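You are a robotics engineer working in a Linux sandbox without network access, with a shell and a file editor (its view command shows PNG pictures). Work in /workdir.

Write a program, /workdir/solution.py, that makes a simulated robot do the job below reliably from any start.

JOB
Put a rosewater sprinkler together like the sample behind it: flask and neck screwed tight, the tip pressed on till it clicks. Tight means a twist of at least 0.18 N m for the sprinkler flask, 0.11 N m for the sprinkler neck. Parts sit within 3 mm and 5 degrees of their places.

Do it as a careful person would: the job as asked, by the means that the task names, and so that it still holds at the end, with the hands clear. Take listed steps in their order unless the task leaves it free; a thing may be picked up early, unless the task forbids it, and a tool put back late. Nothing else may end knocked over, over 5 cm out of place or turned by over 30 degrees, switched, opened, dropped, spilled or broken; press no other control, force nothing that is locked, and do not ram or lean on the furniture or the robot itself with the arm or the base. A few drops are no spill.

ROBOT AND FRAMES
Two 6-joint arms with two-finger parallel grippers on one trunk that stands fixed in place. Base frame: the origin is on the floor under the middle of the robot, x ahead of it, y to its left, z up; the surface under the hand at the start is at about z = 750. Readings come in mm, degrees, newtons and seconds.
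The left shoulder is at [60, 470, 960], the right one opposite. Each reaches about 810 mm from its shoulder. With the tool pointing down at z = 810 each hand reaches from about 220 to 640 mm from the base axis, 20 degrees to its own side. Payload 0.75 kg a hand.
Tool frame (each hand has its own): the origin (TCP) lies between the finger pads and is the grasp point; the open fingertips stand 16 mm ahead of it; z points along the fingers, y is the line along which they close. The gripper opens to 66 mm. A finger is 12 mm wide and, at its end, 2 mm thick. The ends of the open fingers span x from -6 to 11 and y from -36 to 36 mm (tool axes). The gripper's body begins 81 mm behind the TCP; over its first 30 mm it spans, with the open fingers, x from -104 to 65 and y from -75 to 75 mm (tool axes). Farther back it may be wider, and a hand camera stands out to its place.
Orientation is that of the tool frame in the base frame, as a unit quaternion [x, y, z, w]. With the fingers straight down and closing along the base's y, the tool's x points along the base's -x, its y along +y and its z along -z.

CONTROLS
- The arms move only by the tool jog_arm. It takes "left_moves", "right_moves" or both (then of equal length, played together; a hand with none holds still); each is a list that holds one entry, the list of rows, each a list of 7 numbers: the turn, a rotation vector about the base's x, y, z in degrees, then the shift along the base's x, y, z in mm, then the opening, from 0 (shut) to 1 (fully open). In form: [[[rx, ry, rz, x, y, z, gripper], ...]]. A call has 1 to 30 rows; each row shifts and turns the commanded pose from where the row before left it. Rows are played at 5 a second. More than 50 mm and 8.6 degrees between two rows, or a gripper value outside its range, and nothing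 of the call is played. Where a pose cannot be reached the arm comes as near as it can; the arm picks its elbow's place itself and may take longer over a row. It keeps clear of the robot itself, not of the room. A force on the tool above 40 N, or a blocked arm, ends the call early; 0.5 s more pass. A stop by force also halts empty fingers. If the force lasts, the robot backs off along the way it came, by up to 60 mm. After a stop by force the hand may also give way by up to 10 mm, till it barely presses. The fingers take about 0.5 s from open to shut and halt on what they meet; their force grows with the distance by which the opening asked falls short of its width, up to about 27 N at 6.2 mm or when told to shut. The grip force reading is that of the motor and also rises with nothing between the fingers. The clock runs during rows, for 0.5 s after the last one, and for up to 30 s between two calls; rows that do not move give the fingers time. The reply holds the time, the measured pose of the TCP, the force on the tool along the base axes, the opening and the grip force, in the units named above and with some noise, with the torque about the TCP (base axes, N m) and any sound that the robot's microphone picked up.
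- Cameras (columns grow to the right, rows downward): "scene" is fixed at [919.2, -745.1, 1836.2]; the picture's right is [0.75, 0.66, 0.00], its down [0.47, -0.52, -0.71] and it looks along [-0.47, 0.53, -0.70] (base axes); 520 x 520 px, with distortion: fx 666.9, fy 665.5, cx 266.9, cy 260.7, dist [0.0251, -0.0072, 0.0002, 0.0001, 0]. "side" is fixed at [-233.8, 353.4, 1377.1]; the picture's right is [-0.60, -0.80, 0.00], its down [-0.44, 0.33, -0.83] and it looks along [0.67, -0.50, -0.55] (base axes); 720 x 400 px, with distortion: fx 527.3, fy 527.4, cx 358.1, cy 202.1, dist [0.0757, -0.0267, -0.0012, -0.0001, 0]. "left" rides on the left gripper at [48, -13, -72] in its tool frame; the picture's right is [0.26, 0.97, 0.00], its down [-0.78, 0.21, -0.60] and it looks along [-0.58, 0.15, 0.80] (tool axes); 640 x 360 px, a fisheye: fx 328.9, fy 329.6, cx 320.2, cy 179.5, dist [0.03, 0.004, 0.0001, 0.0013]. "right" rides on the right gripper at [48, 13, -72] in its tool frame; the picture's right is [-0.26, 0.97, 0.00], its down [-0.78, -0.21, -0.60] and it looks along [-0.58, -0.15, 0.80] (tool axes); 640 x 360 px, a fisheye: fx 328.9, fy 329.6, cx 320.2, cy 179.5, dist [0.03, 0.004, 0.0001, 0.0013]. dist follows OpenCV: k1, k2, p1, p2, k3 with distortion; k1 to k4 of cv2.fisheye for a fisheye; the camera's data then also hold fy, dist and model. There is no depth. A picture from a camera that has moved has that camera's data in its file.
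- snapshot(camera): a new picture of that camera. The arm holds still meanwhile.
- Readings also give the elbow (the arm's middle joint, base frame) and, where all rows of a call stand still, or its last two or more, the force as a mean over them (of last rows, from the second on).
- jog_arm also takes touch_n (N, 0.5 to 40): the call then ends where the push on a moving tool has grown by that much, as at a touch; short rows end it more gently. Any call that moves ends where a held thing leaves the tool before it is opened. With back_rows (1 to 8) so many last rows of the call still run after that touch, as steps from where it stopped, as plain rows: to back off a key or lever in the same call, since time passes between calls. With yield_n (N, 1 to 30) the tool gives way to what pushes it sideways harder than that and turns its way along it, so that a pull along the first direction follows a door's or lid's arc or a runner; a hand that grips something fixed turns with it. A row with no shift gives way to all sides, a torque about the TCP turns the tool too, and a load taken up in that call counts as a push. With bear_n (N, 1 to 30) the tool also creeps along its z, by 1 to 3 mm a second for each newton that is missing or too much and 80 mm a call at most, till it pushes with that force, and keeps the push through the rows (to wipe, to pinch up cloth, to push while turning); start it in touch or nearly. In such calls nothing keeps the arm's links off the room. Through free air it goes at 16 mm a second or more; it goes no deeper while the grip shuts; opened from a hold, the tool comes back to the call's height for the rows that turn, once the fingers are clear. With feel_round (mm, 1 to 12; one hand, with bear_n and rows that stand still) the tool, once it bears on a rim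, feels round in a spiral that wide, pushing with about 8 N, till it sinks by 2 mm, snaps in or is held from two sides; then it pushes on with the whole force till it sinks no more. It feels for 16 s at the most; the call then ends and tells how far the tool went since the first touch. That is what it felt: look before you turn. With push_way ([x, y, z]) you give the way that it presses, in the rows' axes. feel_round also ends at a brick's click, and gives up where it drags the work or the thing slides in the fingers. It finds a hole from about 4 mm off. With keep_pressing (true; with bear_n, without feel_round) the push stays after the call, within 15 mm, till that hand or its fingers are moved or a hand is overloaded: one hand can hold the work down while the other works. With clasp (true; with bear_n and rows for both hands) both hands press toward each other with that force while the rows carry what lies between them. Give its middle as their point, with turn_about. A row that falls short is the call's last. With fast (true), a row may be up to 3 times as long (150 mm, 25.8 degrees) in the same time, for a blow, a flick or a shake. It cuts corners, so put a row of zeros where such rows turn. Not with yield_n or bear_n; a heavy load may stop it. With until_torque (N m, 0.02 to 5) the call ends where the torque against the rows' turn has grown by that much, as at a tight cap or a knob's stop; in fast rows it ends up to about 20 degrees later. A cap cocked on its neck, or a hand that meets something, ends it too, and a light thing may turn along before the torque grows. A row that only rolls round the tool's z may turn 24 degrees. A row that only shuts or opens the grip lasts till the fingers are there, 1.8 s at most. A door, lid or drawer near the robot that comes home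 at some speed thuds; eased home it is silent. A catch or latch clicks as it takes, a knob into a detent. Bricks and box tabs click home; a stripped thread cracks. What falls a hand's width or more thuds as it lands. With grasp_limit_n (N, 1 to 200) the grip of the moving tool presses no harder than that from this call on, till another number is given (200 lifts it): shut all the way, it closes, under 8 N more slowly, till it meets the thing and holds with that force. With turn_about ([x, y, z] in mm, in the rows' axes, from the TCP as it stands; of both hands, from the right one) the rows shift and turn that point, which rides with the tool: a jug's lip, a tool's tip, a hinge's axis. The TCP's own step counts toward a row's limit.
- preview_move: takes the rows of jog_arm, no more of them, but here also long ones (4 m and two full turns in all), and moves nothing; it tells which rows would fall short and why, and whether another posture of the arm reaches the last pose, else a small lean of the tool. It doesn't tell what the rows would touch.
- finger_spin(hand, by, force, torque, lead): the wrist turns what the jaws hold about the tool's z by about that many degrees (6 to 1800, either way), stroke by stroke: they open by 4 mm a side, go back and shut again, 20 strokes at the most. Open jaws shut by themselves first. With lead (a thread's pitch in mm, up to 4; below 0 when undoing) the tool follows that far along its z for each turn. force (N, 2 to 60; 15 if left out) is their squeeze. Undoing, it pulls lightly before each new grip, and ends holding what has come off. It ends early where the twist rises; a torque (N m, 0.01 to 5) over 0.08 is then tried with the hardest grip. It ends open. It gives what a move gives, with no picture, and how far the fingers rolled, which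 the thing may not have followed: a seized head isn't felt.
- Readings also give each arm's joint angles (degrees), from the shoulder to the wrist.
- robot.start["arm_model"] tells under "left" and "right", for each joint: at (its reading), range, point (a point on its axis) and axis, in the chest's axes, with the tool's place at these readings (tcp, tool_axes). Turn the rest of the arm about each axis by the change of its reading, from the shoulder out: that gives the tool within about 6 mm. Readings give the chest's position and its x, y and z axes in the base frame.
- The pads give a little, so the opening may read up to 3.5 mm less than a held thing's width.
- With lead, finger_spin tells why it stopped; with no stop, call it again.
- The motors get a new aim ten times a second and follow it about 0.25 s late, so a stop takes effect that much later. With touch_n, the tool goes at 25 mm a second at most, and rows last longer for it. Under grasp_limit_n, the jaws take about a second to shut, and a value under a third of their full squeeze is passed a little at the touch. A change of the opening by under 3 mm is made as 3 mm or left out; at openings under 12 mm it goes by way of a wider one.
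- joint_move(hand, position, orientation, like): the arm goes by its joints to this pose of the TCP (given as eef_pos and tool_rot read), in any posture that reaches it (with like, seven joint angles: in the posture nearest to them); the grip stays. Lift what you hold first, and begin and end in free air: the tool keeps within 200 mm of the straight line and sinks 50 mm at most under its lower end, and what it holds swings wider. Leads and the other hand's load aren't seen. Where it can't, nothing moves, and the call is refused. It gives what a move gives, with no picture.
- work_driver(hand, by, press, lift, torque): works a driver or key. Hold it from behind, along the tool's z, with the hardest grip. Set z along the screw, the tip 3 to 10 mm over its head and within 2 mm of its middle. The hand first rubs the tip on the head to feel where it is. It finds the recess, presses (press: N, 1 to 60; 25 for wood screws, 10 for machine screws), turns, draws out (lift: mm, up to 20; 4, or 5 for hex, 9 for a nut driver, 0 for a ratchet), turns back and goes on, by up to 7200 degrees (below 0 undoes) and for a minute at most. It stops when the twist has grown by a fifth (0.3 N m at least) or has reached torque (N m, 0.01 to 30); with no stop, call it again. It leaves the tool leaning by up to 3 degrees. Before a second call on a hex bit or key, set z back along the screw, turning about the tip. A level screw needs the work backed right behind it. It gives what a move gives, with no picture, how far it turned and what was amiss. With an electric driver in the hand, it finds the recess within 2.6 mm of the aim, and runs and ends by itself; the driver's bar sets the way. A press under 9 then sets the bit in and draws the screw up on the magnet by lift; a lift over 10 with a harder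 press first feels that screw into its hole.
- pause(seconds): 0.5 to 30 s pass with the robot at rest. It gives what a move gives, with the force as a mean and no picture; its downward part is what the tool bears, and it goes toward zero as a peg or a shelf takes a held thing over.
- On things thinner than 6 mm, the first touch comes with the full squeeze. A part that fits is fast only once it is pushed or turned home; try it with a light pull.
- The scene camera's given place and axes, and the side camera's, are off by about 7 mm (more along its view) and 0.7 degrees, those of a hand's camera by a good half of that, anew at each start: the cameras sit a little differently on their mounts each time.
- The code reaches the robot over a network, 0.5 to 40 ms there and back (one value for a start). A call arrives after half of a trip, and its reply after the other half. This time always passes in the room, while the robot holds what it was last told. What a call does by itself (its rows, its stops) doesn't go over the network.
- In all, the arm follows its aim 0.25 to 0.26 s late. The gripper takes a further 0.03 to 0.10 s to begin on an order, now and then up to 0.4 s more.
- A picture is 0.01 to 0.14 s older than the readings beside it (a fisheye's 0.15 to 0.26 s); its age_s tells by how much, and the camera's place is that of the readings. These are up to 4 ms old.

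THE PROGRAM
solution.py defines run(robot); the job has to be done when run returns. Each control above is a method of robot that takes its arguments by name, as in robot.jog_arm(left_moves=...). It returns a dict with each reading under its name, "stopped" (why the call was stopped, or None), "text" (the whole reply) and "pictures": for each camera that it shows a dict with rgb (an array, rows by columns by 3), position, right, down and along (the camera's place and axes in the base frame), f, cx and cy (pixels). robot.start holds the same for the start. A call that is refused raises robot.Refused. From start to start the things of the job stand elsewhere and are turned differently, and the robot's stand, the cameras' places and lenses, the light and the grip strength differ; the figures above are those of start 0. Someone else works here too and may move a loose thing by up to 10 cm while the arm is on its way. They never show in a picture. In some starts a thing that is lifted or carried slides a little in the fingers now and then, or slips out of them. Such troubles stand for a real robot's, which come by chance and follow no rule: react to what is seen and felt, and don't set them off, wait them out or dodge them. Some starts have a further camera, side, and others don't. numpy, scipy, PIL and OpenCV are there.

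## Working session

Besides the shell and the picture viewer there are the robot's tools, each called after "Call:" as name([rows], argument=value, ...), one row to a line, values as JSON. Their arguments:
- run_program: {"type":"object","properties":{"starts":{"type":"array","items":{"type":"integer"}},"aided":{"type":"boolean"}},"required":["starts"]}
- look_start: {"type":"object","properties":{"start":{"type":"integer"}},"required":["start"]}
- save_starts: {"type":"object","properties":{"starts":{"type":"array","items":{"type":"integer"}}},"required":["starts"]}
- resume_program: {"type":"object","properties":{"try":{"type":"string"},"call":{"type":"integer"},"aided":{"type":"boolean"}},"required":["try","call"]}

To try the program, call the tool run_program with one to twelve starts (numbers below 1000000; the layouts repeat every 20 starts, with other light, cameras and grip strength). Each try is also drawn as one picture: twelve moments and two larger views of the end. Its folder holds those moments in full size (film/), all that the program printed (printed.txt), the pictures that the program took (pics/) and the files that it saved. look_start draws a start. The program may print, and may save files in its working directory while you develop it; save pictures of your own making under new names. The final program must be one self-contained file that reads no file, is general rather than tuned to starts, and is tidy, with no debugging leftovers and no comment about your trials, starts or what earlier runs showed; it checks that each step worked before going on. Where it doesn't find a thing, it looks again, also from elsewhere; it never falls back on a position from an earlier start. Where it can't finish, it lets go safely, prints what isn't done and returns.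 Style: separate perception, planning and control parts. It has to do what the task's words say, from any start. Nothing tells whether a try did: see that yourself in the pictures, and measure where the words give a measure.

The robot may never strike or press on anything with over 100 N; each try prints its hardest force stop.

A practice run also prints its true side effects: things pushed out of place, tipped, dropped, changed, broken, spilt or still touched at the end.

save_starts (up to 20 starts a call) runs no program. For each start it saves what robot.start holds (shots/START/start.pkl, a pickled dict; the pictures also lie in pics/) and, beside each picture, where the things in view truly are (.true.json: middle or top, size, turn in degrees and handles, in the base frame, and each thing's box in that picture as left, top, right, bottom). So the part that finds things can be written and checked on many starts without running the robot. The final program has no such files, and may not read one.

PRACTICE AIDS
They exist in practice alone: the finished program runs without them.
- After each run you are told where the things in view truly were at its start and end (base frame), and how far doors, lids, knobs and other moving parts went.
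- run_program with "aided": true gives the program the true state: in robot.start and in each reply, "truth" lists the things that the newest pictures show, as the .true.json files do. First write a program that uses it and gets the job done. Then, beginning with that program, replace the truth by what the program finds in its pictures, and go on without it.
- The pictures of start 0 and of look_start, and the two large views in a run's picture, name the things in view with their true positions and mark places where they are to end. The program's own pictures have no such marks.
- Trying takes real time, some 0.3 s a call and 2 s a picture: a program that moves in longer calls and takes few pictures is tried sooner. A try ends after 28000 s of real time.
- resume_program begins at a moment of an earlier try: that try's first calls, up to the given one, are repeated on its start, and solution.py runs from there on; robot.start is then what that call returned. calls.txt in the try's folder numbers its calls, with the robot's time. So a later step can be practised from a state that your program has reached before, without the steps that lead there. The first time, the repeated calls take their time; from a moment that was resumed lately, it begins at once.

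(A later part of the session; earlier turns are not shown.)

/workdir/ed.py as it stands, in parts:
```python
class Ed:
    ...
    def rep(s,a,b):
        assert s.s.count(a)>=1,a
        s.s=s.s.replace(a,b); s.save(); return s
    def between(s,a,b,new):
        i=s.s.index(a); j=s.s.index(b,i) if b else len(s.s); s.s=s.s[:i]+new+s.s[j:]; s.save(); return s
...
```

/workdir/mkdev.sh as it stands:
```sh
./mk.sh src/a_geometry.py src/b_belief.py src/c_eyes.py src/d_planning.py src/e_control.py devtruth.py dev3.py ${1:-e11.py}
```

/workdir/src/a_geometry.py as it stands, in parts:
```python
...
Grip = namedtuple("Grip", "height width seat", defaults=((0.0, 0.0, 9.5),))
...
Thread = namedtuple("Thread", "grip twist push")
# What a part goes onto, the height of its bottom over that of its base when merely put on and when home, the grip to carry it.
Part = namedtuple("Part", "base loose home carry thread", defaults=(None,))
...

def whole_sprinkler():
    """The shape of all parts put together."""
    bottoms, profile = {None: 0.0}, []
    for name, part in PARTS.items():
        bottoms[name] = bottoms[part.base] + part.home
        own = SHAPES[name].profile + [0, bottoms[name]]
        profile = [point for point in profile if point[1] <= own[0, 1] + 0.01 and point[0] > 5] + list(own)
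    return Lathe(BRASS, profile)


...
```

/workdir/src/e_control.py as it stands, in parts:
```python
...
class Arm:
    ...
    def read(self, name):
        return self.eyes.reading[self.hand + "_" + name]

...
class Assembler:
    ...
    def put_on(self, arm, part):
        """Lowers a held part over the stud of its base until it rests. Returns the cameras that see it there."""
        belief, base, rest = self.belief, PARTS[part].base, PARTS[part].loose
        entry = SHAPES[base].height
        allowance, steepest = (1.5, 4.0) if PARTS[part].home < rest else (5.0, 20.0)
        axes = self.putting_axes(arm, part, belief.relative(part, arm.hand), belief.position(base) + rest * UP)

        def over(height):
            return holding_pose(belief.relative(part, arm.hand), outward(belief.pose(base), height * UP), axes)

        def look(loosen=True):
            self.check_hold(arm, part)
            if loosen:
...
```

```bash
cd /workdir && grep -v "look" runs/046_start25/dev.txt | cut -c1-190 | head -70; echo; grep -v "look" runs/047_start16/dev.txt | cut -c1-190 | head -40
```

```text
== put_on right tip #0
     tip #5 rel [ -2.13  -0.46 132.26] tilt 8.8 z 1047.8 roll 1.5 lag -0.3 F [1.7, 3.1, -1.2] Tz 0.0 gap 25.9 T y113 t8 z1018 fy38
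     tip #8 rel [  0.26   0.29 112.72] tilt 0.4 z 1028.4 roll -1.9 lag -0.2 F [-0.2, 0.1, 3.3] Tz -0.04 gap 25.9 T y113 t0 z1000 fy38
     tip #11 rel [  0.03   0.92 105.26] tilt 0.1 z 1020.9 roll -1.9 lag -0.3 F [1.0, 1.9, 2.1] Tz -0.01 gap 25.9 T y113 t0 z993 fy38
     tip #16 rel [ 1.47  1.18 99.52] tilt 0.8 z 1015.2 roll -1.9 lag -0.5 F [4.0, 7.3, 9.1] Tz -0.01 gap 25.9 T y113 t3 z987 fy38
     tip #17 rel [ 0.6   0.38 98.71] tilt 0.3 z 1014.4 roll -1.9 lag -0.5 F [-1.4, -4.4, 0.6] Tz 0.03 gap 25.9 T y113 t5 z985 fy38
     tip #18 rel [ 0.47  0.35 97.01] tilt 0.2 z 1012.7 roll -1.9 lag -0.5 F [-1.1, -3.1, 4.9] Tz 0.04 gap 25.9 T y113 t5 z983 fy38
     tip #20 rel [-0.62 -0.35 97.03] tilt 6.3 z 1012.6 roll -1.9 lag -0.5 F [-1.1, -3.1, 4.9] Tz 0.04 gap 25.9 T y113 t6 z983 fy38
     tip #23 rel [ -0.19   0.06 115.51] tilt 5.7 z 1031.1 roll -1.4 lag 0.1 F [-5.1, -7.7, -4.2] Tz 0.03 gap 25.9 T y113 t5 z1002 fy38
     tip #26 rel [  0.55  -0.09 114.63] tilt 0.5 z 1030.2 roll -2.8 lag -0.6 F [5.3, 9.3, 2.4] Tz 0.03 gap 25.9 T y113 t1 z1002 fy38
     tip #29 rel [  0.63   0.41 105.43] tilt 1.0 z 1021.1 roll -3.1 lag -0.8 F [-0.1, 1.2, 1.9] Tz -0.03 gap 25.9 T y113 t0 z993 fy38
     tip #34 rel [ 0.29  0.43 97.72] tilt 0.2 z 1013.3 roll -4.5 lag -0.4 F [-1.2, 0.5, 6.3] Tz -0.02 gap 25.9 T y112 t1 z985 fy38
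     tip #35 rel [ 0.65  1.14 97.05] tilt 0.3 z 1012.7 roll -4.5 lag -0.2 F [2.5, 4.0, 8.1] Tz -0.03 gap 25.9 T y112 t2 z985 fy38
     tip #36 rel [ 0.33  0.35 96.53] tilt 0.1 z 1012.1 roll -4.2 lag -0.5 F [-2.3, -3.9, 5.7] Tz 0.01 gap 25.9 T y113 t3 z984 fy38
     tip #38 rel [-0.84 -0.68 96.33] tilt 5.4 z 1012.1 roll -4.2 lag -0.5 F [-2.3, -3.9, 5.7] Tz 0.01 gap 25.9 T y113 t3 z984 fy38
     tip #41 rel [  0.46  -0.25 115.63] tilt 3.7 z 1031.2 roll -4.0 lag 0.1 F [0.6, 1.5, -5.4] Tz 0.03 gap 25.9 T y112 t3 z1003 fy38
     tip #44 rel [  0.46   0.65 113.88] tilt 0.6 z 1029.4 roll -5.4 lag -0.0 F [5.3, 8.6, 2.3] Tz -0.03 gap 25.9 T y112 t0 z1002 fy38
     tip #47 rel [ -0.55   0.73 105.25] tilt 0.8 z 1020.8 roll -4.6 lag -0.3 F [0.7, 1.4, 2.5] Tz -0.05 gap 25.9 T y113 t0 z993 fy38
     tip #49 rel [ 0.11  0.97 97.42] tilt 0.3 z 1013.0 roll -5.7 lag -0.4 F [0.1, 0.1, 6.5] Tz -0.06 gap 25.9 T y112 t2 z985 fy38
     tip #50 rel [ 1.    1.76 96.96] tilt 0.6 z 1012.5 roll -5.7 lag -0.4 F [2.4, 3.6, 8.6] Tz -0.04 gap 25.9 T y112 t2 z985 fy38
     tip #51 rel [ 0.44  0.57 96.16] tilt 0.2 z 1011.7 roll -5.6 lag -0.5 F [2.2, 2.1, 11.6] Tz 0.0 gap 25.9 T y112 t3 z983 fy38
     tip #53 rel [-0.66 -0.56 96.04] tilt 4.9 z 1011.6 roll -5.6 lag -0.5 F [2.2, 2.1, 11.6] Tz 0.0 gap 25.9 T y112 t4 z983 fy38
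     tip #56 rel [  0.26   0.38 114.59] tilt 4.3 z 1030.1 roll -4.5 lag -0.2 F [0.8, 1.3, -4.0] Tz 0.04 gap 25.9 T y113 t3 z1002 fy38
     tip #59 rel [  0.89   0.54 112.77] tilt 0.4 z 1028.2 roll -6.6 lag -0.5 F [5.1, 8.5, 2.4] Tz -0.02 gap 25.9 T y113 t1 z1001 fy38
     tip #62 rel [  0.66   0.21 105.06] tilt 0.3 z 1020.5 roll -7.0 lag -0.4 F [-1.2, -1.6, -0.2] Tz 0.01 gap 25.9 T y113 t0 z993 fy38
     tip #65 rel [ 0.02  0.14 97.35] tilt 0.1 z 1012.8 roll -7.4 lag -0.3 F [-2.9, -2.0, 4.0] Tz 0.03 gap 25.9 T y112 t2 z985 fy38
     tip #66 rel [ 0.21  0.56 97.26] tilt 0.3 z 1012.7 roll -7.5 lag -0.1 F [-0.8, -1.0, 5.8] Tz -0.04 gap 25.9 T y112 t2 z985 fy38
     tip #67 rel [ 0.19  0.35 95.46] tilt 0.1 z 1010.9 roll -7.3 lag -0.3 F [0.1, -1.1, 6.3] Tz 0.01 gap 25.9 T y112 t4 z983 fy38
     tip #69 rel [-0.9  -0.48 96.13] tilt 5.4 z 1011.6 roll -7.3 lag -0.3 F [0.1, -1.1, 6.3] Tz 0.01 gap 25.9 T y112 t4 z983 fy38
     tip #72 rel [  0.96  -0.76 115.22] tilt 3.0 z 1030.4 roll -6.7 lag 0.2 F [0.2, 1.2, -3.7] Tz 0.04 gap 25.9 T y112 t3 z1003 fy38
     tip #75 rel [ -0.32  -0.   114.2 ] tilt 0.5 z 1029.4 roll -8.5 lag -0.3 F [3.6, 6.6, 0.0] Tz -0.05 gap 25.9 T y112 t1 z1003 fy38
     tip #78 rel [  0.56   0.71 104.06] tilt 1.4 z 1019.3 roll -9.0 lag -0.5 F [0.8, 0.3, 3.1] Tz -0.07 gap 25.9 T y112 t1 z992 fy38
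     tip #80 rel [-0.24  0.55 96.98] tilt 0.2 z 1012.1 roll -9.4 lag -1.0 F [0.0, -0.4, 7.1] Tz -0.06 gap 25.9 T y112 t1 z985 fy38
     tip #81 rel [ 0.06  0.84 96.98] tilt 0.3 z 1012.1 roll -9.4 lag -1.1 F [0.6, -1.1, 7.5] Tz -0.07 gap 25.9 T y112 t1 z985 fy38
     tip #82 rel [-0.38  0.18 95.98] tilt 0.3 z 1011.1 roll -9.8 lag -0.6 F [-1.5, -2.7, 7.9] Tz 0.03 gap 25.9 T y112 t1 z984 fy38
     tip #84 rel [-0.68 -0.18 96.  ] tilt 2.1 z 1011.2 roll -9.8 lag -0.7 F [-1.5, -2.7, 7.9] Tz 0.03 gap 25.9 T y112 t1 z984 fy38
== press_home tip right #84
     tip #85 rel [ 0.  0. 96.] tilt 0.0 z 1009.7 roll -9.9 lag -0.2 F [-1.2, -3.4, 11.5] Tz 0.03 gap 25.9 6 T y112 t1 z982 fy38
   !#86 heard: snap
     tip #86 rel [ 0.  0. 96.] tilt 0.0 z 1005.2 roll -9.9 lag -0.3 F [0.2, 0.3, 15.0] Tz 0.03 gap 25.9 9 T y112 t1 z979 fy38
     tip #101 rel [-0.5  -0.38 89.87] tilt 2.2 z 1023.0 roll 2.0 lag -0.0 F [-0.6, 2.0, 11.1] Tz 0.02 gap 0.0 5 T y112 t0 z979 fy38
     tip #102 rel [-0.5  -0.38 89.87] tilt 2.2 z 1022.9 roll 2.0 lag -0.0 F [4.5, 6.0, 19.4] Tz -0.01 gap 0.0 8 T y112 t0 z979 fy38
     tip #103 rel [-0.5  -0.38 89.87] tilt 2.2 z 1022.9 roll 2.0 lag -0.0 F [3.1, 4.7, 21.1] Tz 0.0 gap 0.0 10 T y112 t0 z979 fy38
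     tip #104 rel [-0.5  -0.38 89.87] tilt 2.2 z 1023.1 roll 2.0 lag -0.1 F [-1.6, -1.9, -3.8] Tz 0.0 gap 0.0 0 T y112 t0 z979 fy38
     tip #111 rel [-0.31 -0.15 89.77] tilt 1.0 z 1025.2 roll 59.6 lag 0.5 F [-0.9, 5.3, -1.3] Tz 0.08 gap 64.7 FITTED T y112 t0 z979 fy38
== withdraw #111
!! T {'name': 'pierced sprinkler tip', 'centre': [342.0, -40.0, 993.0], 'size': [28.0, 28.0, 28.0], 'yaw': 112.0, 'tilt': 0, 'foot_top_z': [979.0, 1007.0]}

== put_on left tip #0
     tip #6 rel [  0.74   3.42 126.69] tilt 8.5 z 1038.7 roll 70.4 lag 0.0 F [-0.7, 2.1, 0.1] Tz 0.04 gap 25.8 T y10 t8 z1013 fy18
     tip #9 rel [ -0.32   0.18 113.93] tilt 0.4 z 1025.3 roll 60.4 lag -0.5 F [7.3, -5.9, -1.0] Tz -0.09 gap 25.8 T y11 t1 z1002 fy18
     tip #12 rel [  0.05  -1.08 104.27] tilt 0.4 z 1015.6 roll 59.4 lag -0.3 F [-3.7, 2.5, -0.2] Tz 0.11 gap 25.8 T y10 t1 z992 fy18
     tip #15 rel [ 0.15 -0.1  96.6 ] tilt 0.7 z 1007.9 roll 57.7 lag -0.1 F [5.9, -2.6, 6.8] Tz -0.13 gap 25.8 T y11 t1 z985 fy18
     tip #16 rel [ 0.24 -0.18 96.61] tilt 0.7 z 1007.9 roll 57.8 lag -0.1 F [-3.4, 5.2, 4.9] Tz -0.14 gap 25.8 T y11 t1 z985 fy18
     tip #17 rel [ 0.35 -0.06 95.79] tilt 0.6 z 1007.1 roll 58.0 lag -0.4 F [3.7, -0.3, 9.4] Tz -0.2 gap 25.8 T y11 t1 z984 fy18
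     tip #19 rel [ 0.11  0.43 95.79] tilt 2.4 z 1007.0 roll 58.0 lag -0.4 F [3.7, -0.3, 9.4] Tz -0.2 gap 25.8 T y11 t1 z984 fy18
== press_home tip left #19
     tip #20 rel [ 0.  0. 96.] tilt 0.0 z 1004.6 roll 57.3 lag 0.3 F [8.0, -6.8, 16.2] Tz -0.1 gap 25.8 6 T y11 t2 z982 fy18
   !#21 heard: snap
     tip #21 rel [ 0.  0. 96.] tilt 0.0 z 1001.6 roll 57.0 lag 0.4 F [6.9, -4.9, 17.1] Tz -0.13 gap 25.8 9 T y11 t2 z978 fy18
     tip #37 rel [-0.11  0.61 90.42] tilt 3.2 z 1024.0 roll 1.3 lag -0.0 F [3.7, -4.8, 15.4] Tz 0.01 gap 0.0 5 T y11 t2 z979 fy18
     tip #38 rel [-0.11  0.61 90.42] tilt 3.2 z 1024.1 roll 1.3 lag -0.1 F [3.0, -3.3, 18.8] Tz -0.01 gap 0.0 8 T y11 t1 z979 fy18
     tip #39 rel [-0.11  0.61 90.42] tilt 3.2 z 1024.1 roll 1.3 lag -0.2 F [-0.5, 0.4, 19.3] Tz 0.01 gap 0.0 10 T y11 t1 z979 fy18
     tip #40 rel [-0.11  0.61 90.42] tilt 3.2 z 1024.1 roll 1.3 lag -0.1 F [1.5, -3.0, -0.4] Tz -0.03 gap 0.0 0 T y11 t0 z979 fy18
     tip #47 rel [-0.09  0.03 90.11] tilt 1.2 z 1036.2 roll 1.3 lag 0.0 F [3.0, -5.8, 2.4] Tz 0.0 gap 26.1 FITTED T y11 t0 z979 fy18
== withdraw #47
!! T {'name': 'pierced sprinkler tip', 'centre': [309.0, 77.0, 993.0], 'size': [28.0, 28.0, 28.0], 'yaw': 11.0, 'tilt': 0, 'foot_top_z': [979.0, 1007.0]}
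```

```bash
cd /workdir && for d in runs/043_start2[0-8] runs/043_start31 runs/040_start*; do echo $d; awk '/== put_on .* tip/{f=1} /== press_home/{f=0} f&&/^     tip/{print}' $d/dev.txt | cut -c1-170 | tail -4; done
```

```text
runs/043_start20
     tip #493 rel [  0.43  -0.3  112.65] tilt 0.4 z 1031.0 roll 2.1 lag 0.2 F [0.6, -1.4, 2.9] Tz 0.01 gap 26.1 T y98 t1 z1001 fy101
     tip #496 rel [  0.27   0.05 104.76] tilt 0.4 z 1023.1 roll 2.1 lag 0.0 F [0.2, -1.1, 1.7] Tz 0.01 gap 26.1 T y98 t1 z993 fy101
     tip #497 rel [ 0.28 -0.66 96.34] tilt 0.5 z 1014.7 roll 2.3 lag -0.3 F [1.7, -1.2, 6.2] Tz 0.0 gap 25.9 T y98 t4 z984 fy101
     tip #499 rel [ 0.54 -0.68 95.96] tilt 0.3 z 1014.6 roll 2.2 lag -0.2 F [1.7, -1.2, 6.2] Tz 0.0 gap 25.9 T y98 t4 z984 fy101
runs/043_start21
     tip #545 rel [-0.06 -0.32 97.97] tilt 0.2 z 1010.0 roll 1.3 lag 0.5 F [-0.1, 1.5, 6.3] Tz 0.03 gap 26.2 T y109 t3 z985 fy74
     tip #546 rel [-0.09 -0.29 97.66] tilt 0.2 z 1009.7 roll 1.3 lag 0.5 F [-0.7, 0.4, 5.5] Tz -0.02 gap 26.2 T y109 t3 z985 fy74
     tip #547 rel [-0.13  0.05 96.77] tilt 0.3 z 1008.9 roll 1.5 lag 0.4 F [-1.5, 2.6, 5.9] Tz -0.04 gap 26.2 T y109 t3 z984 fy74
     tip #549 rel [ 0.36 -0.32 96.38] tilt 0.5 z 1008.6 roll 1.5 lag 0.4 F [-1.5, 2.6, 5.9] Tz -0.04 gap 26.2 T y109 t3 z984 fy74
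runs/043_start22
     tip #534 rel [ 0.04 -0.38 96.94] tilt 0.1 z 1012.4 roll 1.0 lag -0.7 F [1.8, -1.3, 7.3] Tz -0.05 gap 25.9 T y143 t1 z985 fy96
     tip #535 rel [ 0.24 -0.45 96.82] tilt 0.2 z 1012.3 roll 0.9 lag -0.6 F [4.3, -5.5, 7.3] Tz -0.01 gap 25.9 T y143 t1 z985 fy96
     tip #536 rel [ 0.11 -0.67 96.06] tilt 0.3 z 1011.6 roll 0.9 lag -0.5 F [0.8, -1.2, 10.7] Tz 0.0 gap 25.9 T y143 t2 z984 fy96
     tip #538 rel [ 0.31 -0.5  95.59] tilt 0.1 z 1011.1 roll 0.9 lag -0.5 F [0.8, -1.2, 10.7] Tz 0.0 gap 25.9 T y143 t2 z984 fy96
runs/043_start23
     tip #483 rel [  0.8    0.95 113.94] tilt 0.4 z 1029.1 roll -0.9 lag 0.5 F [7.6, 14.0, 3.2] Tz -0.01 gap 26.0 T y128 t0 z1002 fy48
     tip #486 rel [  0.81   0.92 106.17] tilt 0.5 z 1021.3 roll -1.1 lag 0.3 F [8.3, 11.2, 3.2] Tz 0.02 gap 26.0 T y128 t0 z994 fy48
     tip #491 rel [-0.42  0.36 96.01] tilt 0.3 z 1011.2 roll -1.1 lag 0.5 F [5.4, 8.0, 9.5] Tz 0.0 gap 26.0 T y128 t1 z984 fy48
     tip #493 rel [-0.29  0.23 96.19] tilt 0.3 z 1011.3 roll -1.1 lag 0.4 F [5.4, 8.0, 9.5] Tz 0.0 gap 26.0 T y128 t1 z984 fy48
runs/043_start24
     tip #516 rel [  0.71  -0.7  105.25] tilt 0.1 z 1020.3 roll -0.8 lag -0.0 F [8.9, 14.3, 3.2] Tz 0.0 gap 26.1 T y160 t2 z993 fy54
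     tip #521 rel [ 0.08  0.03 98.57] tilt 0.2 z 1013.6 roll -0.9 lag 0.2 F [5.4, 8.5, 1.5] Tz 0.03 gap 26.1 T y160 t2 z986 fy54
     tip #522 rel [ 0.44  0.6  95.96] tilt 0.3 z 1011.0 roll -0.9 lag 0.2 F [5.8, 8.0, 11.6] Tz 0.0 gap 26.1 T y160 t1 z984 fy54
     tip #524 rel [ 0.3   0.02 95.85] tilt 0.3 z 1011.0 roll -0.9 lag 0.2 F [5.8, 8.0, 11.6] Tz 0.0 gap 26.1 T y160 t1 z984 fy54
runs/043_start25
     tip #505 rel [ 1.23 -0.66 96.83] tilt 0.2 z 1012.6 roll 1.2 lag -0.3 F [0.3, -2.0, 2.9] Tz 0.0 gap 26.0 T y113 t6 z983 fy38
     tip #506 rel [ 1.28 -0.56 96.62] tilt 0.2 z 1012.4 roll 1.1 lag -0.2 F [2.0, 1.7, 8.7] Tz -0.01 gap 26.0 T y113 t7 z983 fy38
     tip #507 rel [ 1.4  -0.58 96.31] tilt 0.2 z 1012.1 roll 1.2 lag -0.3 F [-1.9, -4.9, 5.7] Tz 0.0 gap 26.0 T y113 t7 z983 fy38
     tip #509 rel [ 1.72 -0.48 96.43] tilt 0.3 z 1012.3 roll 1.2 lag -0.3 F [-1.9, -4.9, 5.7] Tz 0.0 gap 26.0 T y113 t7 z983 fy38
runs/043_start26
     tip #484 rel [ 0.4   0.69 97.22] tilt 0.5 z 1011.9 roll -0.2 lag 0.4 F [3.0, 6.3, 3.5] Tz 0.0 gap 26.2 T y107 t4 z984 fy81
     tip #485 rel [ 0.39  0.5  97.1 ] tilt 0.2 z 1011.8 roll -0.2 lag 0.4 F [-4.1, -8.6, -1.0] Tz -0.04 gap 26.2 T y107 t5 z984 fy81
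     tip #486 rel [ 0.37  0.68 94.48] tilt 0.4 z 1009.1 roll -0.2 lag 0.4 F [1.7, 6.6, 11.5] Tz -0.01 gap 26.2 T y107 t5 z982 fy81
     tip #488 rel [ 0.62  0.72 94.66] tilt 0.2 z 1009.5 roll -0.2 lag 0.4 F [1.7, 6.6, 11.5] Tz -0.01 gap 26.2 T y107 t5 z982 fy81
runs/043_start27
     tip #577 rel [ 0.3   0.46 97.68] tilt 0.3 z 1013.4 roll 3.5 lag -0.5 F [6.6, 13.4, 4.4] Tz -0.03 gap 26.0 T y82 t3 z985 fy93
     tip #578 rel [ 0.47  0.55 97.26] tilt 0.3 z 1013.0 roll 3.5 lag -0.5 F [-2.4, -3.3, 3.4] Tz 0.02 gap 26.0 T y82 t3 z985 fy93
     tip #579 rel [ 0.29  0.09 96.38] tilt 0.1 z 1012.1 roll 3.3 lag -0.2 F [-1.7, -2.9, 4.2] Tz -0.01 gap 26.0 T y81 t4 z984 fy93
     tip #581 rel [ 0.4   0.4  96.51] tilt 0.1 z 1012.2 roll 3.3 lag -0.2 F [-1.7, -2.9, 4.2] Tz -0.01 gap 26.0 T y81 t3 z984 fy93
runs/043_start28
     tip #712 rel [-0.78  0.82 97.72] tilt 0.3 z 1014.7 roll 7.2 lag 0.5 F [2.0, 0.4, 4.6] Tz 0.04 gap 25.7 T y60 t4 z985 fy51
     tip #713 rel [-0.5   1.09 96.73] tilt 0.3 z 1013.7 roll 7.3 lag 0.5 F [1.4, 1.3, 6.4] Tz -0.01 gap 25.7 T y60 t4 z984 fy51
     tip #714 rel [-0.61  0.83 96.2 ] tilt 0.1 z 1013.2 roll 7.4 lag 0.3 F [0.0, -0.7, 6.8] Tz 0.01 gap 25.7 T y60 t4 z984 fy51
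     tip #716 rel [ 0.05  0.57 96.24] tilt 1.6 z 1013.3 roll 7.4 lag 0.3 F [0.0, -0.7, 6.8] Tz 0.01 gap 25.7 T y60 t4 z984 fy51
runs/043_start31
     tip #485 rel [  0.2    0.71 104.31] tilt 0.4 z 1019.6 roll -3.2 lag 0.2 F [2.2, 3.1, 3.1] Tz -0.01 gap 26.0 T y66 t3 z992 fy105
     tip #487 rel [ 0.12 -0.08 97.5 ] tilt 0.3 z 1012.8 roll -3.0 lag 0.1 F [6.7, 14.8, 4.3] Tz 0.04 gap 26.0 T y66 t3 z986 fy105
     tip #488 rel [ 1.29  1.7  96.17] tilt 0.8 z 1011.5 roll -3.1 lag 0.1 F [4.5, 7.4, 10.2] Tz 0.01 gap 26.0 T y66 t3 z984 fy105
     tip #490 rel [ 0.74  0.98 95.95] tilt 1.2 z 1011.2 roll -3.1 lag 0.1 F [4.5, 7.4, 10.2] Tz 0.01 gap 26.0 T y66 t3 z984 fy105
runs/040_start12
     tip #559 rel [ 0.61  0.12 98.21] tilt 0.4 z 1014.5 roll -1.3 lag 0.5 F [8.7, -7.7, 4.7] Tz 0.0 gap 26.2 T y98 t1 z987 fy-7
     tip #560 rel [ 0.63  0.29 97.31] tilt 0.4 z 1013.6 roll -1.3 lag 0.5 F [1.4, -0.7, 5.1] Tz -0.02 gap 26.2 T y98 t1 z986 fy-7
     tip #561 rel [ 0.76  0.31 96.  ] tilt 0.4 z 1012.3 roll -1.2 lag 0.4 F [-0.5, 0.6, 6.2] Tz 0.0 gap 26.2 T y98 t1 z985 fy-7
     tip #563 rel [ 0.33 -0.21 96.01] tilt 0.3 z 1012.3 roll -1.2 lag 0.4 F [-0.5, 0.6, 6.2] Tz 0.0 gap 26.2 T y98 t1 z985 fy-7
runs/040_start16
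     tip #561 rel [ 0.02 -1.32 96.97] tilt 0.5 z 1008.3 roll 60.4 lag -0.4 F [5.5, -4.4, 5.2] Tz -0.13 gap 25.8 T y11 t4 z984 fy18
     tip #562 rel [ 0.12 -1.33 96.95] tilt 0.7 z 1008.3 roll 60.2 lag -0.2 F [-2.7, 1.3, 2.0] Tz 0.14 gap 25.8 T y11 t4 z984 fy18
     tip #563 rel [ 0.18 -1.34 96.43] tilt 0.7 z 1007.8 roll 60.1 lag -0.0 F [3.4, -3.0, 9.0] Tz -0.17 gap 25.8 T y11 t4 z983 fy18
     tip #565 rel [-0.28 -1.13 96.18] tilt 0.4 z 1007.7 roll 60.1 lag -0.0 F [3.4, -3.0, 9.0] Tz -0.17 gap 25.8 T y11 t4 z983 fy18
runs/040_start17
     tip #486 rel [  1.59  -0.71 106.79] tilt 0.4 z 1021.6 roll 1.8 lag 0.1 F [6.7, 10.2, 1.7] Tz -0.03 gap 26.0 T y59 t1 z995 fy39
     tip #490 rel [ 0.34  0.63 96.64] tilt 0.5 z 1011.4 roll 1.5 lag 0.4 F [4.3, 6.0, 6.3] Tz 0.0 gap 26.0 T y59 t2 z985 fy39
     tip #491 rel [ 0.08  0.49 96.32] tilt 0.5 z 1011.1 roll 1.5 lag 0.6 F [2.7, 2.7, 5.9] Tz -0.01 gap 26.0 T y59 t1 z985 fy39
     tip #493 rel [ 0.26  0.27 96.7 ] tilt 0.5 z 1011.5 roll 1.5 lag 0.5 F [2.7, 2.7, 5.9] Tz -0.01 gap 26.0 T y59 t2 z985 fy39
runs/040_start18
     tip #488 rel [ -0.66   0.85 113.51] tilt 0.1 z 1029.7 roll -1.7 lag 0.1 F [1.5, 1.5, 2.3] Tz -0.01 gap 26.3 T y140 t1 z1002 fy38
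     tip #491 rel [ -0.02  -0.14 103.91] tilt 0.1 z 1020.1 roll -1.4 lag -0.2 F [2.5, 3.8, 1.9] Tz 0.01 gap 26.3 T y140 t1 z992 fy38
     tip #492 rel [ 0.63  0.32 96.05] tilt 0.2 z 1012.2 roll -1.4 lag -0.4 F [1.6, 2.3, 7.4] Tz 0.02 gap 26.3 T y140 t1 z985 fy38
     tip #494 rel [ 0.39  0.35 96.26] tilt 0.5 z 1012.4 roll -1.5 lag -0.3 F [1.6, 2.3, 7.4] Tz 0.02 gap 26.3 T y140 t1 z985 fy38
runs/040_start19
     tip #539 rel [ 0.12  1.66 98.74] tilt 0.7 z 1014.3 roll -1.2 lag 0.1 F [5.5, 9.2, 3.9] Tz 0.01 gap 26.3 T y67 t2 z987 fy115
     tip #540 rel [ 0.47  0.97 97.69] tilt 0.5 z 1013.3 roll -1.2 lag 0.2 F [-1.3, -2.5, 1.6] Tz 0.02 gap 26.3 T y67 t7 z985 fy115
     tip #541 rel [ 0.59  1.12 96.25] tilt 0.4 z 1011.8 roll -1.2 lag 0.1 F [-2.0, -6.5, 3.7] Tz 0.01 gap 26.3 T y67 t7 z983 fy115
     tip #543 rel [ 0.48  1.25 96.06] tilt 0.5 z 1011.8 roll -1.2 lag 0.1 F [-2.0, -6.5, 3.7] Tz 0.01 gap 26.3 T y67 t7 z983 fy115
runs/040_start9
     tip #478 rel [  0.38   0.04 112.56] tilt 0.3 z 1028.8 roll -1.2 lag 0.5 F [0.3, -1.5, 2.7] Tz -0.04 gap 26.0 T y99 t1 z1001 fy62
     tip #481 rel [ -0.8   -1.17 105.21] tilt 0.3 z 1021.5 roll -0.9 lag 0.1 F [0.2, -0.4, 3.2] Tz 0.05 gap 26.0 T y99 t1 z994 fy62
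     tip #483 rel [ 0.78  0.06 96.07] tilt 0.3 z 1012.3 roll -1.2 lag 0.3 F [0.1, -0.5, 6.0] Tz 0.0 gap 26.0 T y99 t1 z985 fy62
     tip #485 rel [ 0.4  -0.45 96.18] tilt 0.3 z 1012.5 roll -1.2 lag 0.3 F [0.1, -0.5, 6.0] Tz 0.0 gap 26.0 T y99 t1 z985 fy62
```

```bash
cd /workdir && cp -r src src_v4 && cat > p9.py <<'EOF'
from ed import Ed
e=Ed('src/a_geometry.py')
e.between('# What a part goes onto,','def whole_sprinkler','''# How much too high, and how far askew, a part may rest when it has been put on.
Play = namedtuple("Play", "height lean")
SLIDING, SCREWED, PRESSED = Play(5.0, 20.0), Play(1.5, 4.0), Play(1.5, 6.5)
# What a part goes onto, the height of its bottom over that of its base when merely put on and when home, the grip to carry it.
Part = namedtuple("Part", "base loose home carry play thread", defaults=(None, None))
PARTS = {
    "foot": Part(None, 0.0, 0.0, Grip(39.0, 24.2)),
    "bead": Part("foot", 42.2, 42.2, Grip(6.5, 30.2, (2.0, 0.0, 9.2)), SLIDING),
    "flask": Part("foot", 59.9, 56.3, Grip(35.0, 58.2, (0.0, 0.0, 3.5)), SCREWED, Thread(Grip(35.0, 58.2), 0.18, 7.0)),
    "collar": Part("flask", 72.5, 72.5, Grip(6.5, 40.6, (2.0, 0.0, 8.3)), SLIDING),
    "neck": Part("flask", 87.6, 83.5, Grip(33.0, 15.5), SCREWED, Thread(Grip(11.0, 24.2), 0.11, 2.0)),
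    "tip": Part("neck", 96.5, 90.0, Grip(16.7, 28.2, (2.0, 0.0, 10.0)), PRESSED),
}


''')
e=Ed('src/e_control.py')
e.rep("allowance, steepest = (1.5, 4.0) if PARTS[part].home < rest else (5.0, 20.0)","allowance, steepest = PARTS[part].play")
EOF
cat ed.py; python p9.py; sed -n 365,400p src/a_geometry.py; ./mkdev.sh; python -c "import ast;ast.parse(open('solution.py').read())"
```

```text
class Ed:
    def __init__(s,p): s.p='/workdir/'+p; s.s=open(s.p).read()
    def rep(s,a,b):
        assert s.s.count(a)>=1,a
        s.s=s.s.replace(a,b); s.save(); return s
    def between(s,a,b,new):
        i=s.s.index(a); j=s.s.index(b,i) if b else len(s.s); s.s=s.s[:i]+new+s.s[j:]; s.save(); return s
    def save(s): open(s.p,'w').write(s.s)
BOARDS = ("small board", "long board")
TIP_HOLES = np.vstack([circle(radius, 0.6)[0] * radius + height * UP
                       for radius, height in ((10.8, 24.4), (7.1, 27.0), (2.15, 28.0), (0.0, 28.0))])

# A grip is a height over a part's bottom, the part's width there, and where between the fingers (tool axes) that height is to lie.
# A part has room to slide where it lies deep in the fingers; the tip lies less deep, as pressing drives it inward.
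Grip = namedtuple("Grip", "height width seat", defaults=((0.0, 0.0, 9.5),))
# For a screwed part: the grip to turn it, the twist to reach (N m), and the push (N) that keeps the foot from turning along.
Thread = namedtuple("Thread", "grip twist push")
# How much too high, and how far askew, a part may rest when it has been put on.
Play = namedtuple("Play", "height lean")
SLIDING, SCREWED, PRESSED = Play(5.0, 20.0), Play(1.5, 4.0), Play(1.5, 6.5)
# What a part goes onto, the height of its bottom over that of its base when merely put on and when home, the grip to carry it.
Part = namedtuple("Part", "base loose home carry play thread", defaults=(None, None))
PARTS = {
    "foot": Part(None, 0.0, 0.0, Grip(39.0, 24.2)),
    "bead": Part("foot", 42.2, 42.2, Grip(6.5, 30.2, (2.0, 0.0, 9.2)), SLIDING),
    "flask": Part("foot", 59.9, 56.3, Grip(35.0, 58.2, (0.0, 0.0, 3.5)), SCREWED, Thread(Grip(35.0, 58.2), 0.18, 7.0)),
    "collar": Part("flask", 72.5, 72.5, Grip(6.5, 40.6, (2.0, 0.0, 8.3)), SLIDING),
    "neck": Part("flask", 87.6, 83.5, Grip(33.0, 15.5), SCREWED, Thread(Grip(11.0, 24.2), 0.11, 2.0)),
    "tip": Part("neck", 96.5, 90.0, Grip(16.7, 28.2, (2.0, 0.0, 10.0)), PRESSED),
}


def whole_sprinkler():
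    """The shape of all parts put together."""
    bottoms, profile = {None: 0.0}, []
    for name, part in PARTS.items():
        bottoms[name] = bottoms[part.base] + part.home
        own = SHAPES[name].profile + [0, bottoms[name]]
        profile = [point for point in profile if point[1] <= own[0, 1] + 0.01 and point[0] > 5] + list(own)
    return Lathe(BRASS, profile)


SHAPES["sample"] = whole_sprinkler()
```

Call:
run_program(starts=[29,30,32,33,34,35,36,37,38,39], aided=true)

```text
start 29: the program ran to its end; ended at 877 s after 558 calls; force stops 0; side effects: none; picture: runs/048_start29/film.png
truly, at the start (base frame, mm): sprinkler foot middle [402.0, 141.0, 783.0], turned 70.0 degrees; copper bead middle [401.0, -61.0, 777.0], turned 81.0 degrees; green petal collar middle [391.0, 270.0, 775.0], turned 91.0 degrees; sprinkler flask middle [389.0, 360.0, 808.0], turned 91.0 degrees; sprinkler neck middle [391.0, -120.0, 811.0], turned 81.0 degrees; pierced sprinkler tip middle [410.0, -2.0, 776.0], turned 81.0 degrees; long peg board middle [401.0, -61.0, 764.0], turned -99.0 degrees; water jug middle [350.0, -300.0, 855.0], turned -70.0 degrees; small peg board middle [390.0, 315.0, 764.0], turned -89.0 degrees; sample sprinkler middle [573.0, 327.0, 879.0], turned 113.0 degrees; sample sign middle [526.0, 193.0, 769.0], turned -104.0 degrees
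truly, at the end (base frame, mm): sprinkler foot middle [298.0, 80.0, 783.0], turned 40.0 degrees; copper bead middle [298.0, 79.0, 799.0], turned 62.0 degrees; green petal collar middle [297.0, 80.0, 883.0], turned -11.0 degrees; sprinkler flask middle [298.0, 80.0, 852.0], turned 55.0 degrees; sprinkler neck middle [298.0, 80.0, 938.0], turned 37.0 degrees; pierced sprinkler tip middle [298.0, 79.0, 993.0], turned 36.0 degrees; water jug middle [350.0, -300.0, 855.0], turned -70.0 degrees; small peg board middle [390.0, 315.0, 764.0], turned -88.0 degrees; sample sprinkler middle [573.0, 327.0, 879.0], turned 113.0 degrees; long peg board middle [400.0, -61.0, 764.0], turned -99.0 degrees; sample sign middle [526.0, 193.0, 769.0], turned -104.0 degrees
!! left: [] 659s

start 30: the program ran to its end; ended at 843 s after 543 calls; force stops 0; side effects: none; picture: runs/048_start30/film.png
truly, at the start (base frame, mm): sprinkler foot middle [452.0, 0.0, 783.0], turned 108.0 degrees; copper bead middle [398.0, -214.0, 777.0], turned 104.0 degrees; green petal collar middle [387.0, 123.0, 775.0], turned 106.0 degrees; sprinkler flask middle [362.0, 209.0, 808.0], turned 106.0 degrees; sprinkler neck middle [413.0, -272.0, 811.0], turned 104.0 degrees; pierced sprinkler tip middle [383.0, -155.0, 776.0], turned 104.0 degrees; long peg board middle [398.0, -214.0, 764.0], turned -76.0 degrees; water jug middle [400.0, -450.0, 855.0], turned -70.0 degrees; small peg board middle [375.0, 166.0, 764.0], turned -74.0 degrees; sample sprinkler middle [539.0, 209.0, 879.0], turned 57.0 degrees; sample sign middle [609.0, -13.0, 769.0], turned -78.0 degrees
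truly, at the end (base frame, mm): sprinkler foot middle [336.0, -40.0, 783.0], turned 83.0 degrees; copper bead middle [337.0, -40.0, 799.0], turned -149.0 degrees; green petal collar middle [337.0, -40.0, 883.0], turned 85.0 degrees; sprinkler flask middle [336.0, -40.0, 852.0], turned -9.0 degrees; sprinkler neck middle [336.0, -40.0, 938.0], turned 53.0 degrees; pierced sprinkler tip middle [336.0, -40.0, 993.0], turned 117.0 degrees; water jug middle [400.0, -450.0, 855.0], turned -70.0 degrees; long peg board middle [399.0, -213.0, 764.0], turned -76.0 degrees; small peg board middle [374.0, 166.0, 764.0], turned -74.0 degrees; sample sprinkler middle [539.0, 209.0, 879.0], turned 57.0 degrees
!! left: [] 626s

start 32: the program ran to its end; ended at 1106 s after 708 calls; force stops 0; side effects: none; picture: runs/048_start32/film.png
truly, at the start (base frame, mm): sprinkler foot middle [447.0, 109.0, 783.0], turned 72.0 degrees; copper bead middle [399.0, -76.0, 777.0], turned 102.0 degrees; green petal collar middle [331.0, 132.0, 775.0], turned 93.0 degrees; sprinkler flask middle [326.0, 222.0, 808.0], turned 93.0 degrees; sprinkler neck middle [411.0, -135.0, 811.0], turned 102.0 degrees; pierced sprinkler tip middle [386.0, -18.0, 776.0], turned 102.0 degrees; small peg board middle [328.0, 177.0, 764.0], turned -87.0 degrees; sample sign middle [472.0, 297.0, 769.0], turned -65.0 degrees; long peg board middle [399.0, -76.0, 764.0], turned -78.0 degrees; water jug middle [400.0, -300.0, 855.0], turned -70.0 degrees; sample sprinkler middle [636.0, 330.0, 879.0], turned 123.0 degrees
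truly, at the end (base frame, mm): sprinkler foot middle [437.0, 115.0, 783.0], turned 39.0 degrees; copper bead middle [437.0, 115.0, 799.0], turned 85.0 degrees; green petal collar middle [436.0, 115.0, 883.0], turned 53.0 degrees; sprinkler flask middle [437.0, 115.0, 852.0], turned -38.0 degrees; sprinkler neck middle [437.0, 115.0, 938.0], turned 98.0 degrees; pierced sprinkler tip middle [437.0, 115.0, 993.0], turned 96.0 degrees; water jug middle [400.0, -300.0, 855.0], turned -70.0 degrees; small peg board middle [328.0, 178.0, 764.0], turned -87.0 degrees; sample sign middle [472.0, 297.0, 769.0], turned -65.0 degrees; long peg board middle [399.0, -74.0, 764.0], turned -78.0 degrees
Setback: the left hand finds no way.
Setback: the left hand finds no way.
!! left: [] 814s

start 33: the program ran to its end; ended at 895 s after 569 calls; force stops 0; side effects: none; picture: runs/048_start33/film.png
truly, at the start (base frame, mm): sprinkler foot middle [365.0, 139.0, 783.0], turned 121.0 degrees; copper bead middle [398.0, -83.0, 777.0], turned 81.0 degrees; green petal collar middle [371.0, 277.0, 775.0], turned 111.0 degrees; sprinkler flask middle [339.0, 361.0, 808.0], turned 111.0 degrees; sprinkler neck middle [388.0, -143.0, 811.0], turned 81.0 degrees; pierced sprinkler tip middle [407.0, -24.0, 776.0], turned 81.0 degrees; small peg board middle [355.0, 319.0, 764.0], turned -69.0 degrees; sample sign middle [487.0, 206.0, 769.0], turned -72.0 degrees; long peg board middle [398.0, -83.0, 764.0], turned -99.0 degrees; sample sprinkler middle [592.0, 309.0, 879.0], turned 93.0 degrees; water jug middle [350.0, -300.0, 855.0], turned -70.0 degrees; white paper wrapper middle [671.0, 322.0, 751.0], its own corners [[675.0, 297.0, 750.0],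 [694.0, 332.0, 750.0], [667.0, 347.0, 750.0], [649.0, 311.0, 750.0]], 100% lying open
truly, at the end (base frame, mm): sprinkler foot middle [316.0, 71.0, 783.0], turned 100.0 degrees; copper bead middle [316.0, 72.0, 799.0], turned -144.0 degrees; green petal collar middle [317.0, 72.0, 883.0], turned 114.0 degrees; sprinkler flask middle [316.0, 71.0, 852.0], turned 79.0 degrees; sprinkler neck middle [316.0, 71.0, 938.0], turned 137.0 degrees; pierced sprinkler tip middle [316.0, 71.0, 993.0], turned 95.0 degrees; water jug middle [350.0, -300.0, 855.0], turned -70.0 degrees; small peg board middle [355.0, 319.0, 764.0], turned -69.0 degrees; sample sign middle [487.0, 206.0, 769.0], turned -72.0 degrees; sample sprinkler middle [592.0, 309.0, 879.0], turned 93.0 degrees; long peg board middle [399.0, -83.0, 764.0], turned -99.0 degrees
!! left: [] 697s

start 34: the program ran to its end; ended at 1039 s after 646 calls; force stops 0; side effects: none; picture: runs/048_start34/film.png
truly, at the start (base frame, mm): sprinkler foot middle [513.0, -66.0, 783.0], turned 109.0 degrees; copper bead middle [427.0, -237.0, 777.0], turned 97.0 degrees; green petal collar middle [430.0, 56.0, 775.0], turned 72.0 degrees; sprinkler flask middle [458.0, 142.0, 808.0], turned 72.0 degrees; sprinkler neck middle [434.0, -297.0, 811.0], turned 97.0 degrees; pierced sprinkler tip middle [420.0, -178.0, 776.0], turned 97.0 degrees; small peg board middle [444.0, 99.0, 764.0], turned -108.0 degrees; water jug middle [450.0, -500.0, 855.0], turned -70.0 degrees; long peg board middle [427.0, -237.0, 764.0], turned -83.0 degrees; sample sign middle [599.0, 83.0, 769.0], turned -93.0 degrees; sample sprinkler middle [680.0, 20.0, 879.0], turned 61.0 degrees
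truly, at the end (base frame, mm): sprinkler foot middle [367.0, -61.0, 783.0], turned 132.0 degrees; copper bead middle [367.0, -61.0, 799.0], turned -169.0 degrees; green petal collar middle [367.0, -61.0, 883.0], turned 45.0 degrees; sprinkler flask middle [367.0, -61.0, 852.0], turned -39.0 degrees; sprinkler neck middle [367.0, -61.0, 938.0], turned 34.0 degrees; pierced sprinkler tip middle [367.0, -61.0, 993.0], turned 111.0 degrees; water jug middle [450.0, -500.0, 855.0], turned -70.0 degrees; long peg board middle [426.0, -238.0, 764.0], turned -83.0 degrees; small peg board middle [443.0, 100.0, 764.0], turned -107.0 degrees
Setback: the right arm was stopped: stopped in row 7 (right hand): the held thing left the tool; the commanded pose is now the measured one.
!! left: [] 707s

start 35: the program ran to its end; ended at 789 s after 496 calls; force stops 0; side effects: none; picture: runs/048_start35/film.png
truly, at the start (base frame, mm): sprinkler foot middle [445.0, 125.0, 783.0], turned 104.0 degrees; copper bead middle [400.0, -35.0, 777.0], turned 109.0 degrees; green petal collar middle [371.0, 241.0, 775.0], turned 100.0 degrees; sprinkler flask middle [355.0, 330.0, 808.0], turned 100.0 degrees; sprinkler neck middle [420.0, -92.0, 811.0], turned 109.0 degrees; pierced sprinkler tip middle [381.0, 21.0, 776.0], turned 109.0 degrees; small peg board middle [363.0, 286.0, 764.0], turned -80.0 degrees; sample sign middle [533.0, 271.0, 769.0], turned -72.0 degrees; long peg board middle [400.0, -35.0, 764.0], turned -71.0 degrees; water jug middle [400.0, -300.0, 855.0], turned -70.0 degrees; sample sprinkler middle [630.0, 226.0, 879.0], turned 110.0 degrees
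truly, at the end (base frame, mm): sprinkler foot middle [308.0, 136.0, 783.0], turned 116.0 degrees; copper bead middle [308.0, 136.0, 799.0], turned 95.0 degrees; green petal collar middle [308.0, 136.0, 883.0], turned 73.0 degrees; sprinkler flask middle [308.0, 136.0, 852.0], turned 76.0 degrees; sprinkler neck middle [308.0, 136.0, 938.0], turned 89.0 degrees; pierced sprinkler tip middle [308.0, 136.0, 993.0], turned 110.0 degrees; water jug middle [400.0, -300.0, 855.0], turned -70.0 degrees; small peg board middle [364.0, 286.0, 764.0], turned -80.0 degrees; sample sign middle [533.0, 271.0, 769.0], turned -72.0 degrees; long peg board middle [399.0, -33.0, 764.0], turned -71.0 degrees
!! left: [] 602s

start 36: the program ran to its end; ended at 868 s after 530 calls; force stops 0; side effects: none; picture: runs/048_start36/film.png
truly, at the start (base frame, mm): sprinkler foot middle [458.0, 61.0, 783.0], turned 88.0 degrees; copper bead middle [395.0, -84.0, 777.0], turned 88.0 degrees; green petal collar middle [448.0, 203.0, 775.0], turned 101.0 degrees; sprinkler flask middle [431.0, 291.0, 808.0], turned 101.0 degrees; sprinkler neck middle [393.0, -144.0, 811.0], turned 88.0 degrees; pierced sprinkler tip middle [397.0, -24.0, 776.0], turned 88.0 degrees; small peg board middle [439.0, 247.0, 764.0], turned -79.0 degrees; sample sprinkler middle [619.0, 196.0, 879.0], turned 102.0 degrees; long peg board middle [395.0, -84.0, 764.0], turned -92.0 degrees; sample sign middle [549.0, 86.0, 769.0], turned -102.0 degrees; water jug middle [400.0, -350.0, 855.0], turned -70.0 degrees
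truly, at the end (base frame, mm): sprinkler foot middle [318.0, 65.0, 783.0], turned 32.0 degrees; copper bead middle [318.0, 66.0, 799.0], turned -141.0 degrees; green petal collar middle [317.0, 65.0, 883.0], turned 110.0 degrees; sprinkler flask middle [318.0, 65.0, 852.0], turned 86.0 degrees; sprinkler neck middle [318.0, 65.0, 938.0], turned -134.0 degrees; pierced sprinkler tip middle [318.0, 65.0, 993.0], turned 99.0 degrees; water jug middle [400.0, -350.0, 855.0], turned -70.0 degrees; small peg board middle [439.0, 247.0, 764.0], turned -78.0 degrees; long peg board middle [394.0, -84.0, 764.0], turned -91.0 degrees
!! left: [] 641s

start 37: the program ran to its end; ended at 898 s after 581 calls; force stops 0; side effects: none; picture: runs/048_start37/film.png
truly, at the start (base frame, mm): sprinkler foot middle [497.0, 49.0, 783.0], turned 70.0 degrees; copper bead middle [458.0, -159.0, 777.0], turned 66.0 degrees; green petal collar middle [369.0, 140.0, 775.0], turned 92.0 degrees; sprinkler flask middle [365.0, 230.0, 808.0], turned 92.0 degrees; sprinkler neck middle [433.0, -214.0, 811.0], turned 66.0 degrees; pierced sprinkler tip middle [483.0, -104.0, 776.0], turned 66.0 degrees; small peg board middle [367.0, 185.0, 764.0], turned -88.0 degrees; long peg board middle [458.0, -159.0, 764.0], turned -114.0 degrees; water jug middle [450.0, -400.0, 855.0], turned -70.0 degrees; sample sprinkler middle [591.0, 266.0, 879.0], turned 57.0 degrees
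truly, at the end (base frame, mm): sprinkler foot middle [360.0, -55.0, 783.0], turned 22.0 degrees; copper bead middle [360.0, -54.0, 799.0], turned -171.0 degrees; green petal collar middle [361.0, -54.0, 883.0], turned 86.0 degrees; sprinkler flask middle [360.0, -55.0, 852.0], turned -42.0 degrees; sprinkler neck middle [360.0, -55.0, 938.0], turned 36.0 degrees; pierced sprinkler tip middle [360.0, -55.0, 993.0], turned 60.0 degrees; water jug middle [450.0, -400.0, 855.0], turned -70.0 degrees; small peg board middle [367.0, 186.0, 764.0], turned -87.0 degrees; long peg board middle [458.0, -159.0, 764.0], turned -114.0 degrees; sample sprinkler middle [591.0, 266.0, 879.0], turned 57.0 degrees
!! left: [] 657s

start 38: the program ran to its end; ended at 889 s after 587 calls; force stops 0; side effects: none; picture: runs/048_start38/film.png
truly, at the start (base frame, mm): sprinkler foot middle [428.0, -50.0, 783.0], turned 82.0 degrees; copper bead middle [381.0, -225.0, 777.0], turned 109.0 degrees; green petal collar middle [417.0, 71.0, 775.0], turned 89.0 degrees; sprinkler flask middle [419.0, 161.0, 808.0], turned 89.0 degrees; sprinkler neck middle [401.0, -281.0, 811.0], turned 109.0 degrees; pierced sprinkler tip middle [362.0, -168.0, 776.0], turned 109.0 degrees; small peg board middle [418.0, 116.0, 764.0], turned -91.0 degrees; sample sign middle [550.0, 56.0, 769.0], turned -89.0 degrees; long peg board middle [381.0, -225.0, 764.0], turned -71.0 degrees; sample sprinkler middle [651.0, 107.0, 879.0], turned 62.0 degrees; water jug middle [400.0, -450.0, 855.0], turned -70.0 degrees
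truly, at the end (base frame, mm): sprinkler foot middle [337.0, -31.0, 783.0], turned 8.0 degrees; copper bead middle [338.0, -31.0, 799.0], turned 167.0 degrees; green petal collar middle [338.0, -31.0, 883.0], turned 82.0 degrees; sprinkler flask middle [337.0, -31.0, 852.0], turned -34.0 degrees; sprinkler neck middle [337.0, -31.0, 938.0], turned 29.0 degrees; pierced sprinkler tip middle [337.0, -31.0, 993.0], turned 121.0 degrees; water jug middle [400.0, -450.0, 855.0], turned -70.0 degrees; long peg board middle [383.0, -224.0, 764.0], turned -72.0 degrees; small peg board middle [417.0, 116.0, 764.0], turned -91.0 degrees
!! slid bead [ 0.5  0.1 -0.6] 2deg #87
!! left: [] 637s

start 39: the program ran to its end; ended at 862 s after 550 calls; force stops 0; side effects: none; picture: runs/048_start39/film.png
truly, at the start (base frame, mm): sprinkler foot middle [457.0, 54.0, 783.0], turned 103.0 degrees; copper bead middle [347.0, -123.0, 777.0], turned 77.0 degrees; green petal collar middle [440.0, 173.0, 775.0], turned 99.0 degrees; sprinkler flask middle [426.0, 262.0, 808.0], turned 99.0 degrees; sprinkler neck middle [334.0, -181.0, 811.0], turned 77.0 degrees; pierced sprinkler tip middle [361.0, -64.0, 776.0], turned 77.0 degrees; small peg board middle [433.0, 218.0, 764.0], turned -81.0 degrees; long peg board middle [347.0, -123.0, 764.0], turned -103.0 degrees; sample sign middle [549.0, 171.0, 769.0], turned -76.0 degrees; water jug middle [400.0, -350.0, 855.0], turned -70.0 degrees; sample sprinkler middle [604.0, 304.0, 879.0], turned 99.0 degrees
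truly, at the end (base frame, mm): sprinkler foot middle [329.0, 52.0, 783.0], turned 117.0 degrees; copper bead middle [329.0, 53.0, 799.0], turned -166.0 degrees; green petal collar middle [330.0, 53.0, 883.0], turned 108.0 degrees; sprinkler flask middle [329.0, 52.0, 852.0], turned 54.0 degrees; sprinkler neck middle [329.0, 52.0, 938.0], turned 113.0 degrees; pierced sprinkler tip middle [329.0, 52.0, 993.0], turned 67.0 degrees; water jug middle [400.0, -350.0, 855.0], turned -70.0 degrees; small peg board middle [432.0, 219.0, 764.0], turned -81.0 degrees; long peg board middle [347.0, -122.0, 764.0], turned -103.0 degrees; sample sprinkler middle [604.0, 304.0, 879.0], turned 99.0 degrees
!! left: [] 638s
```

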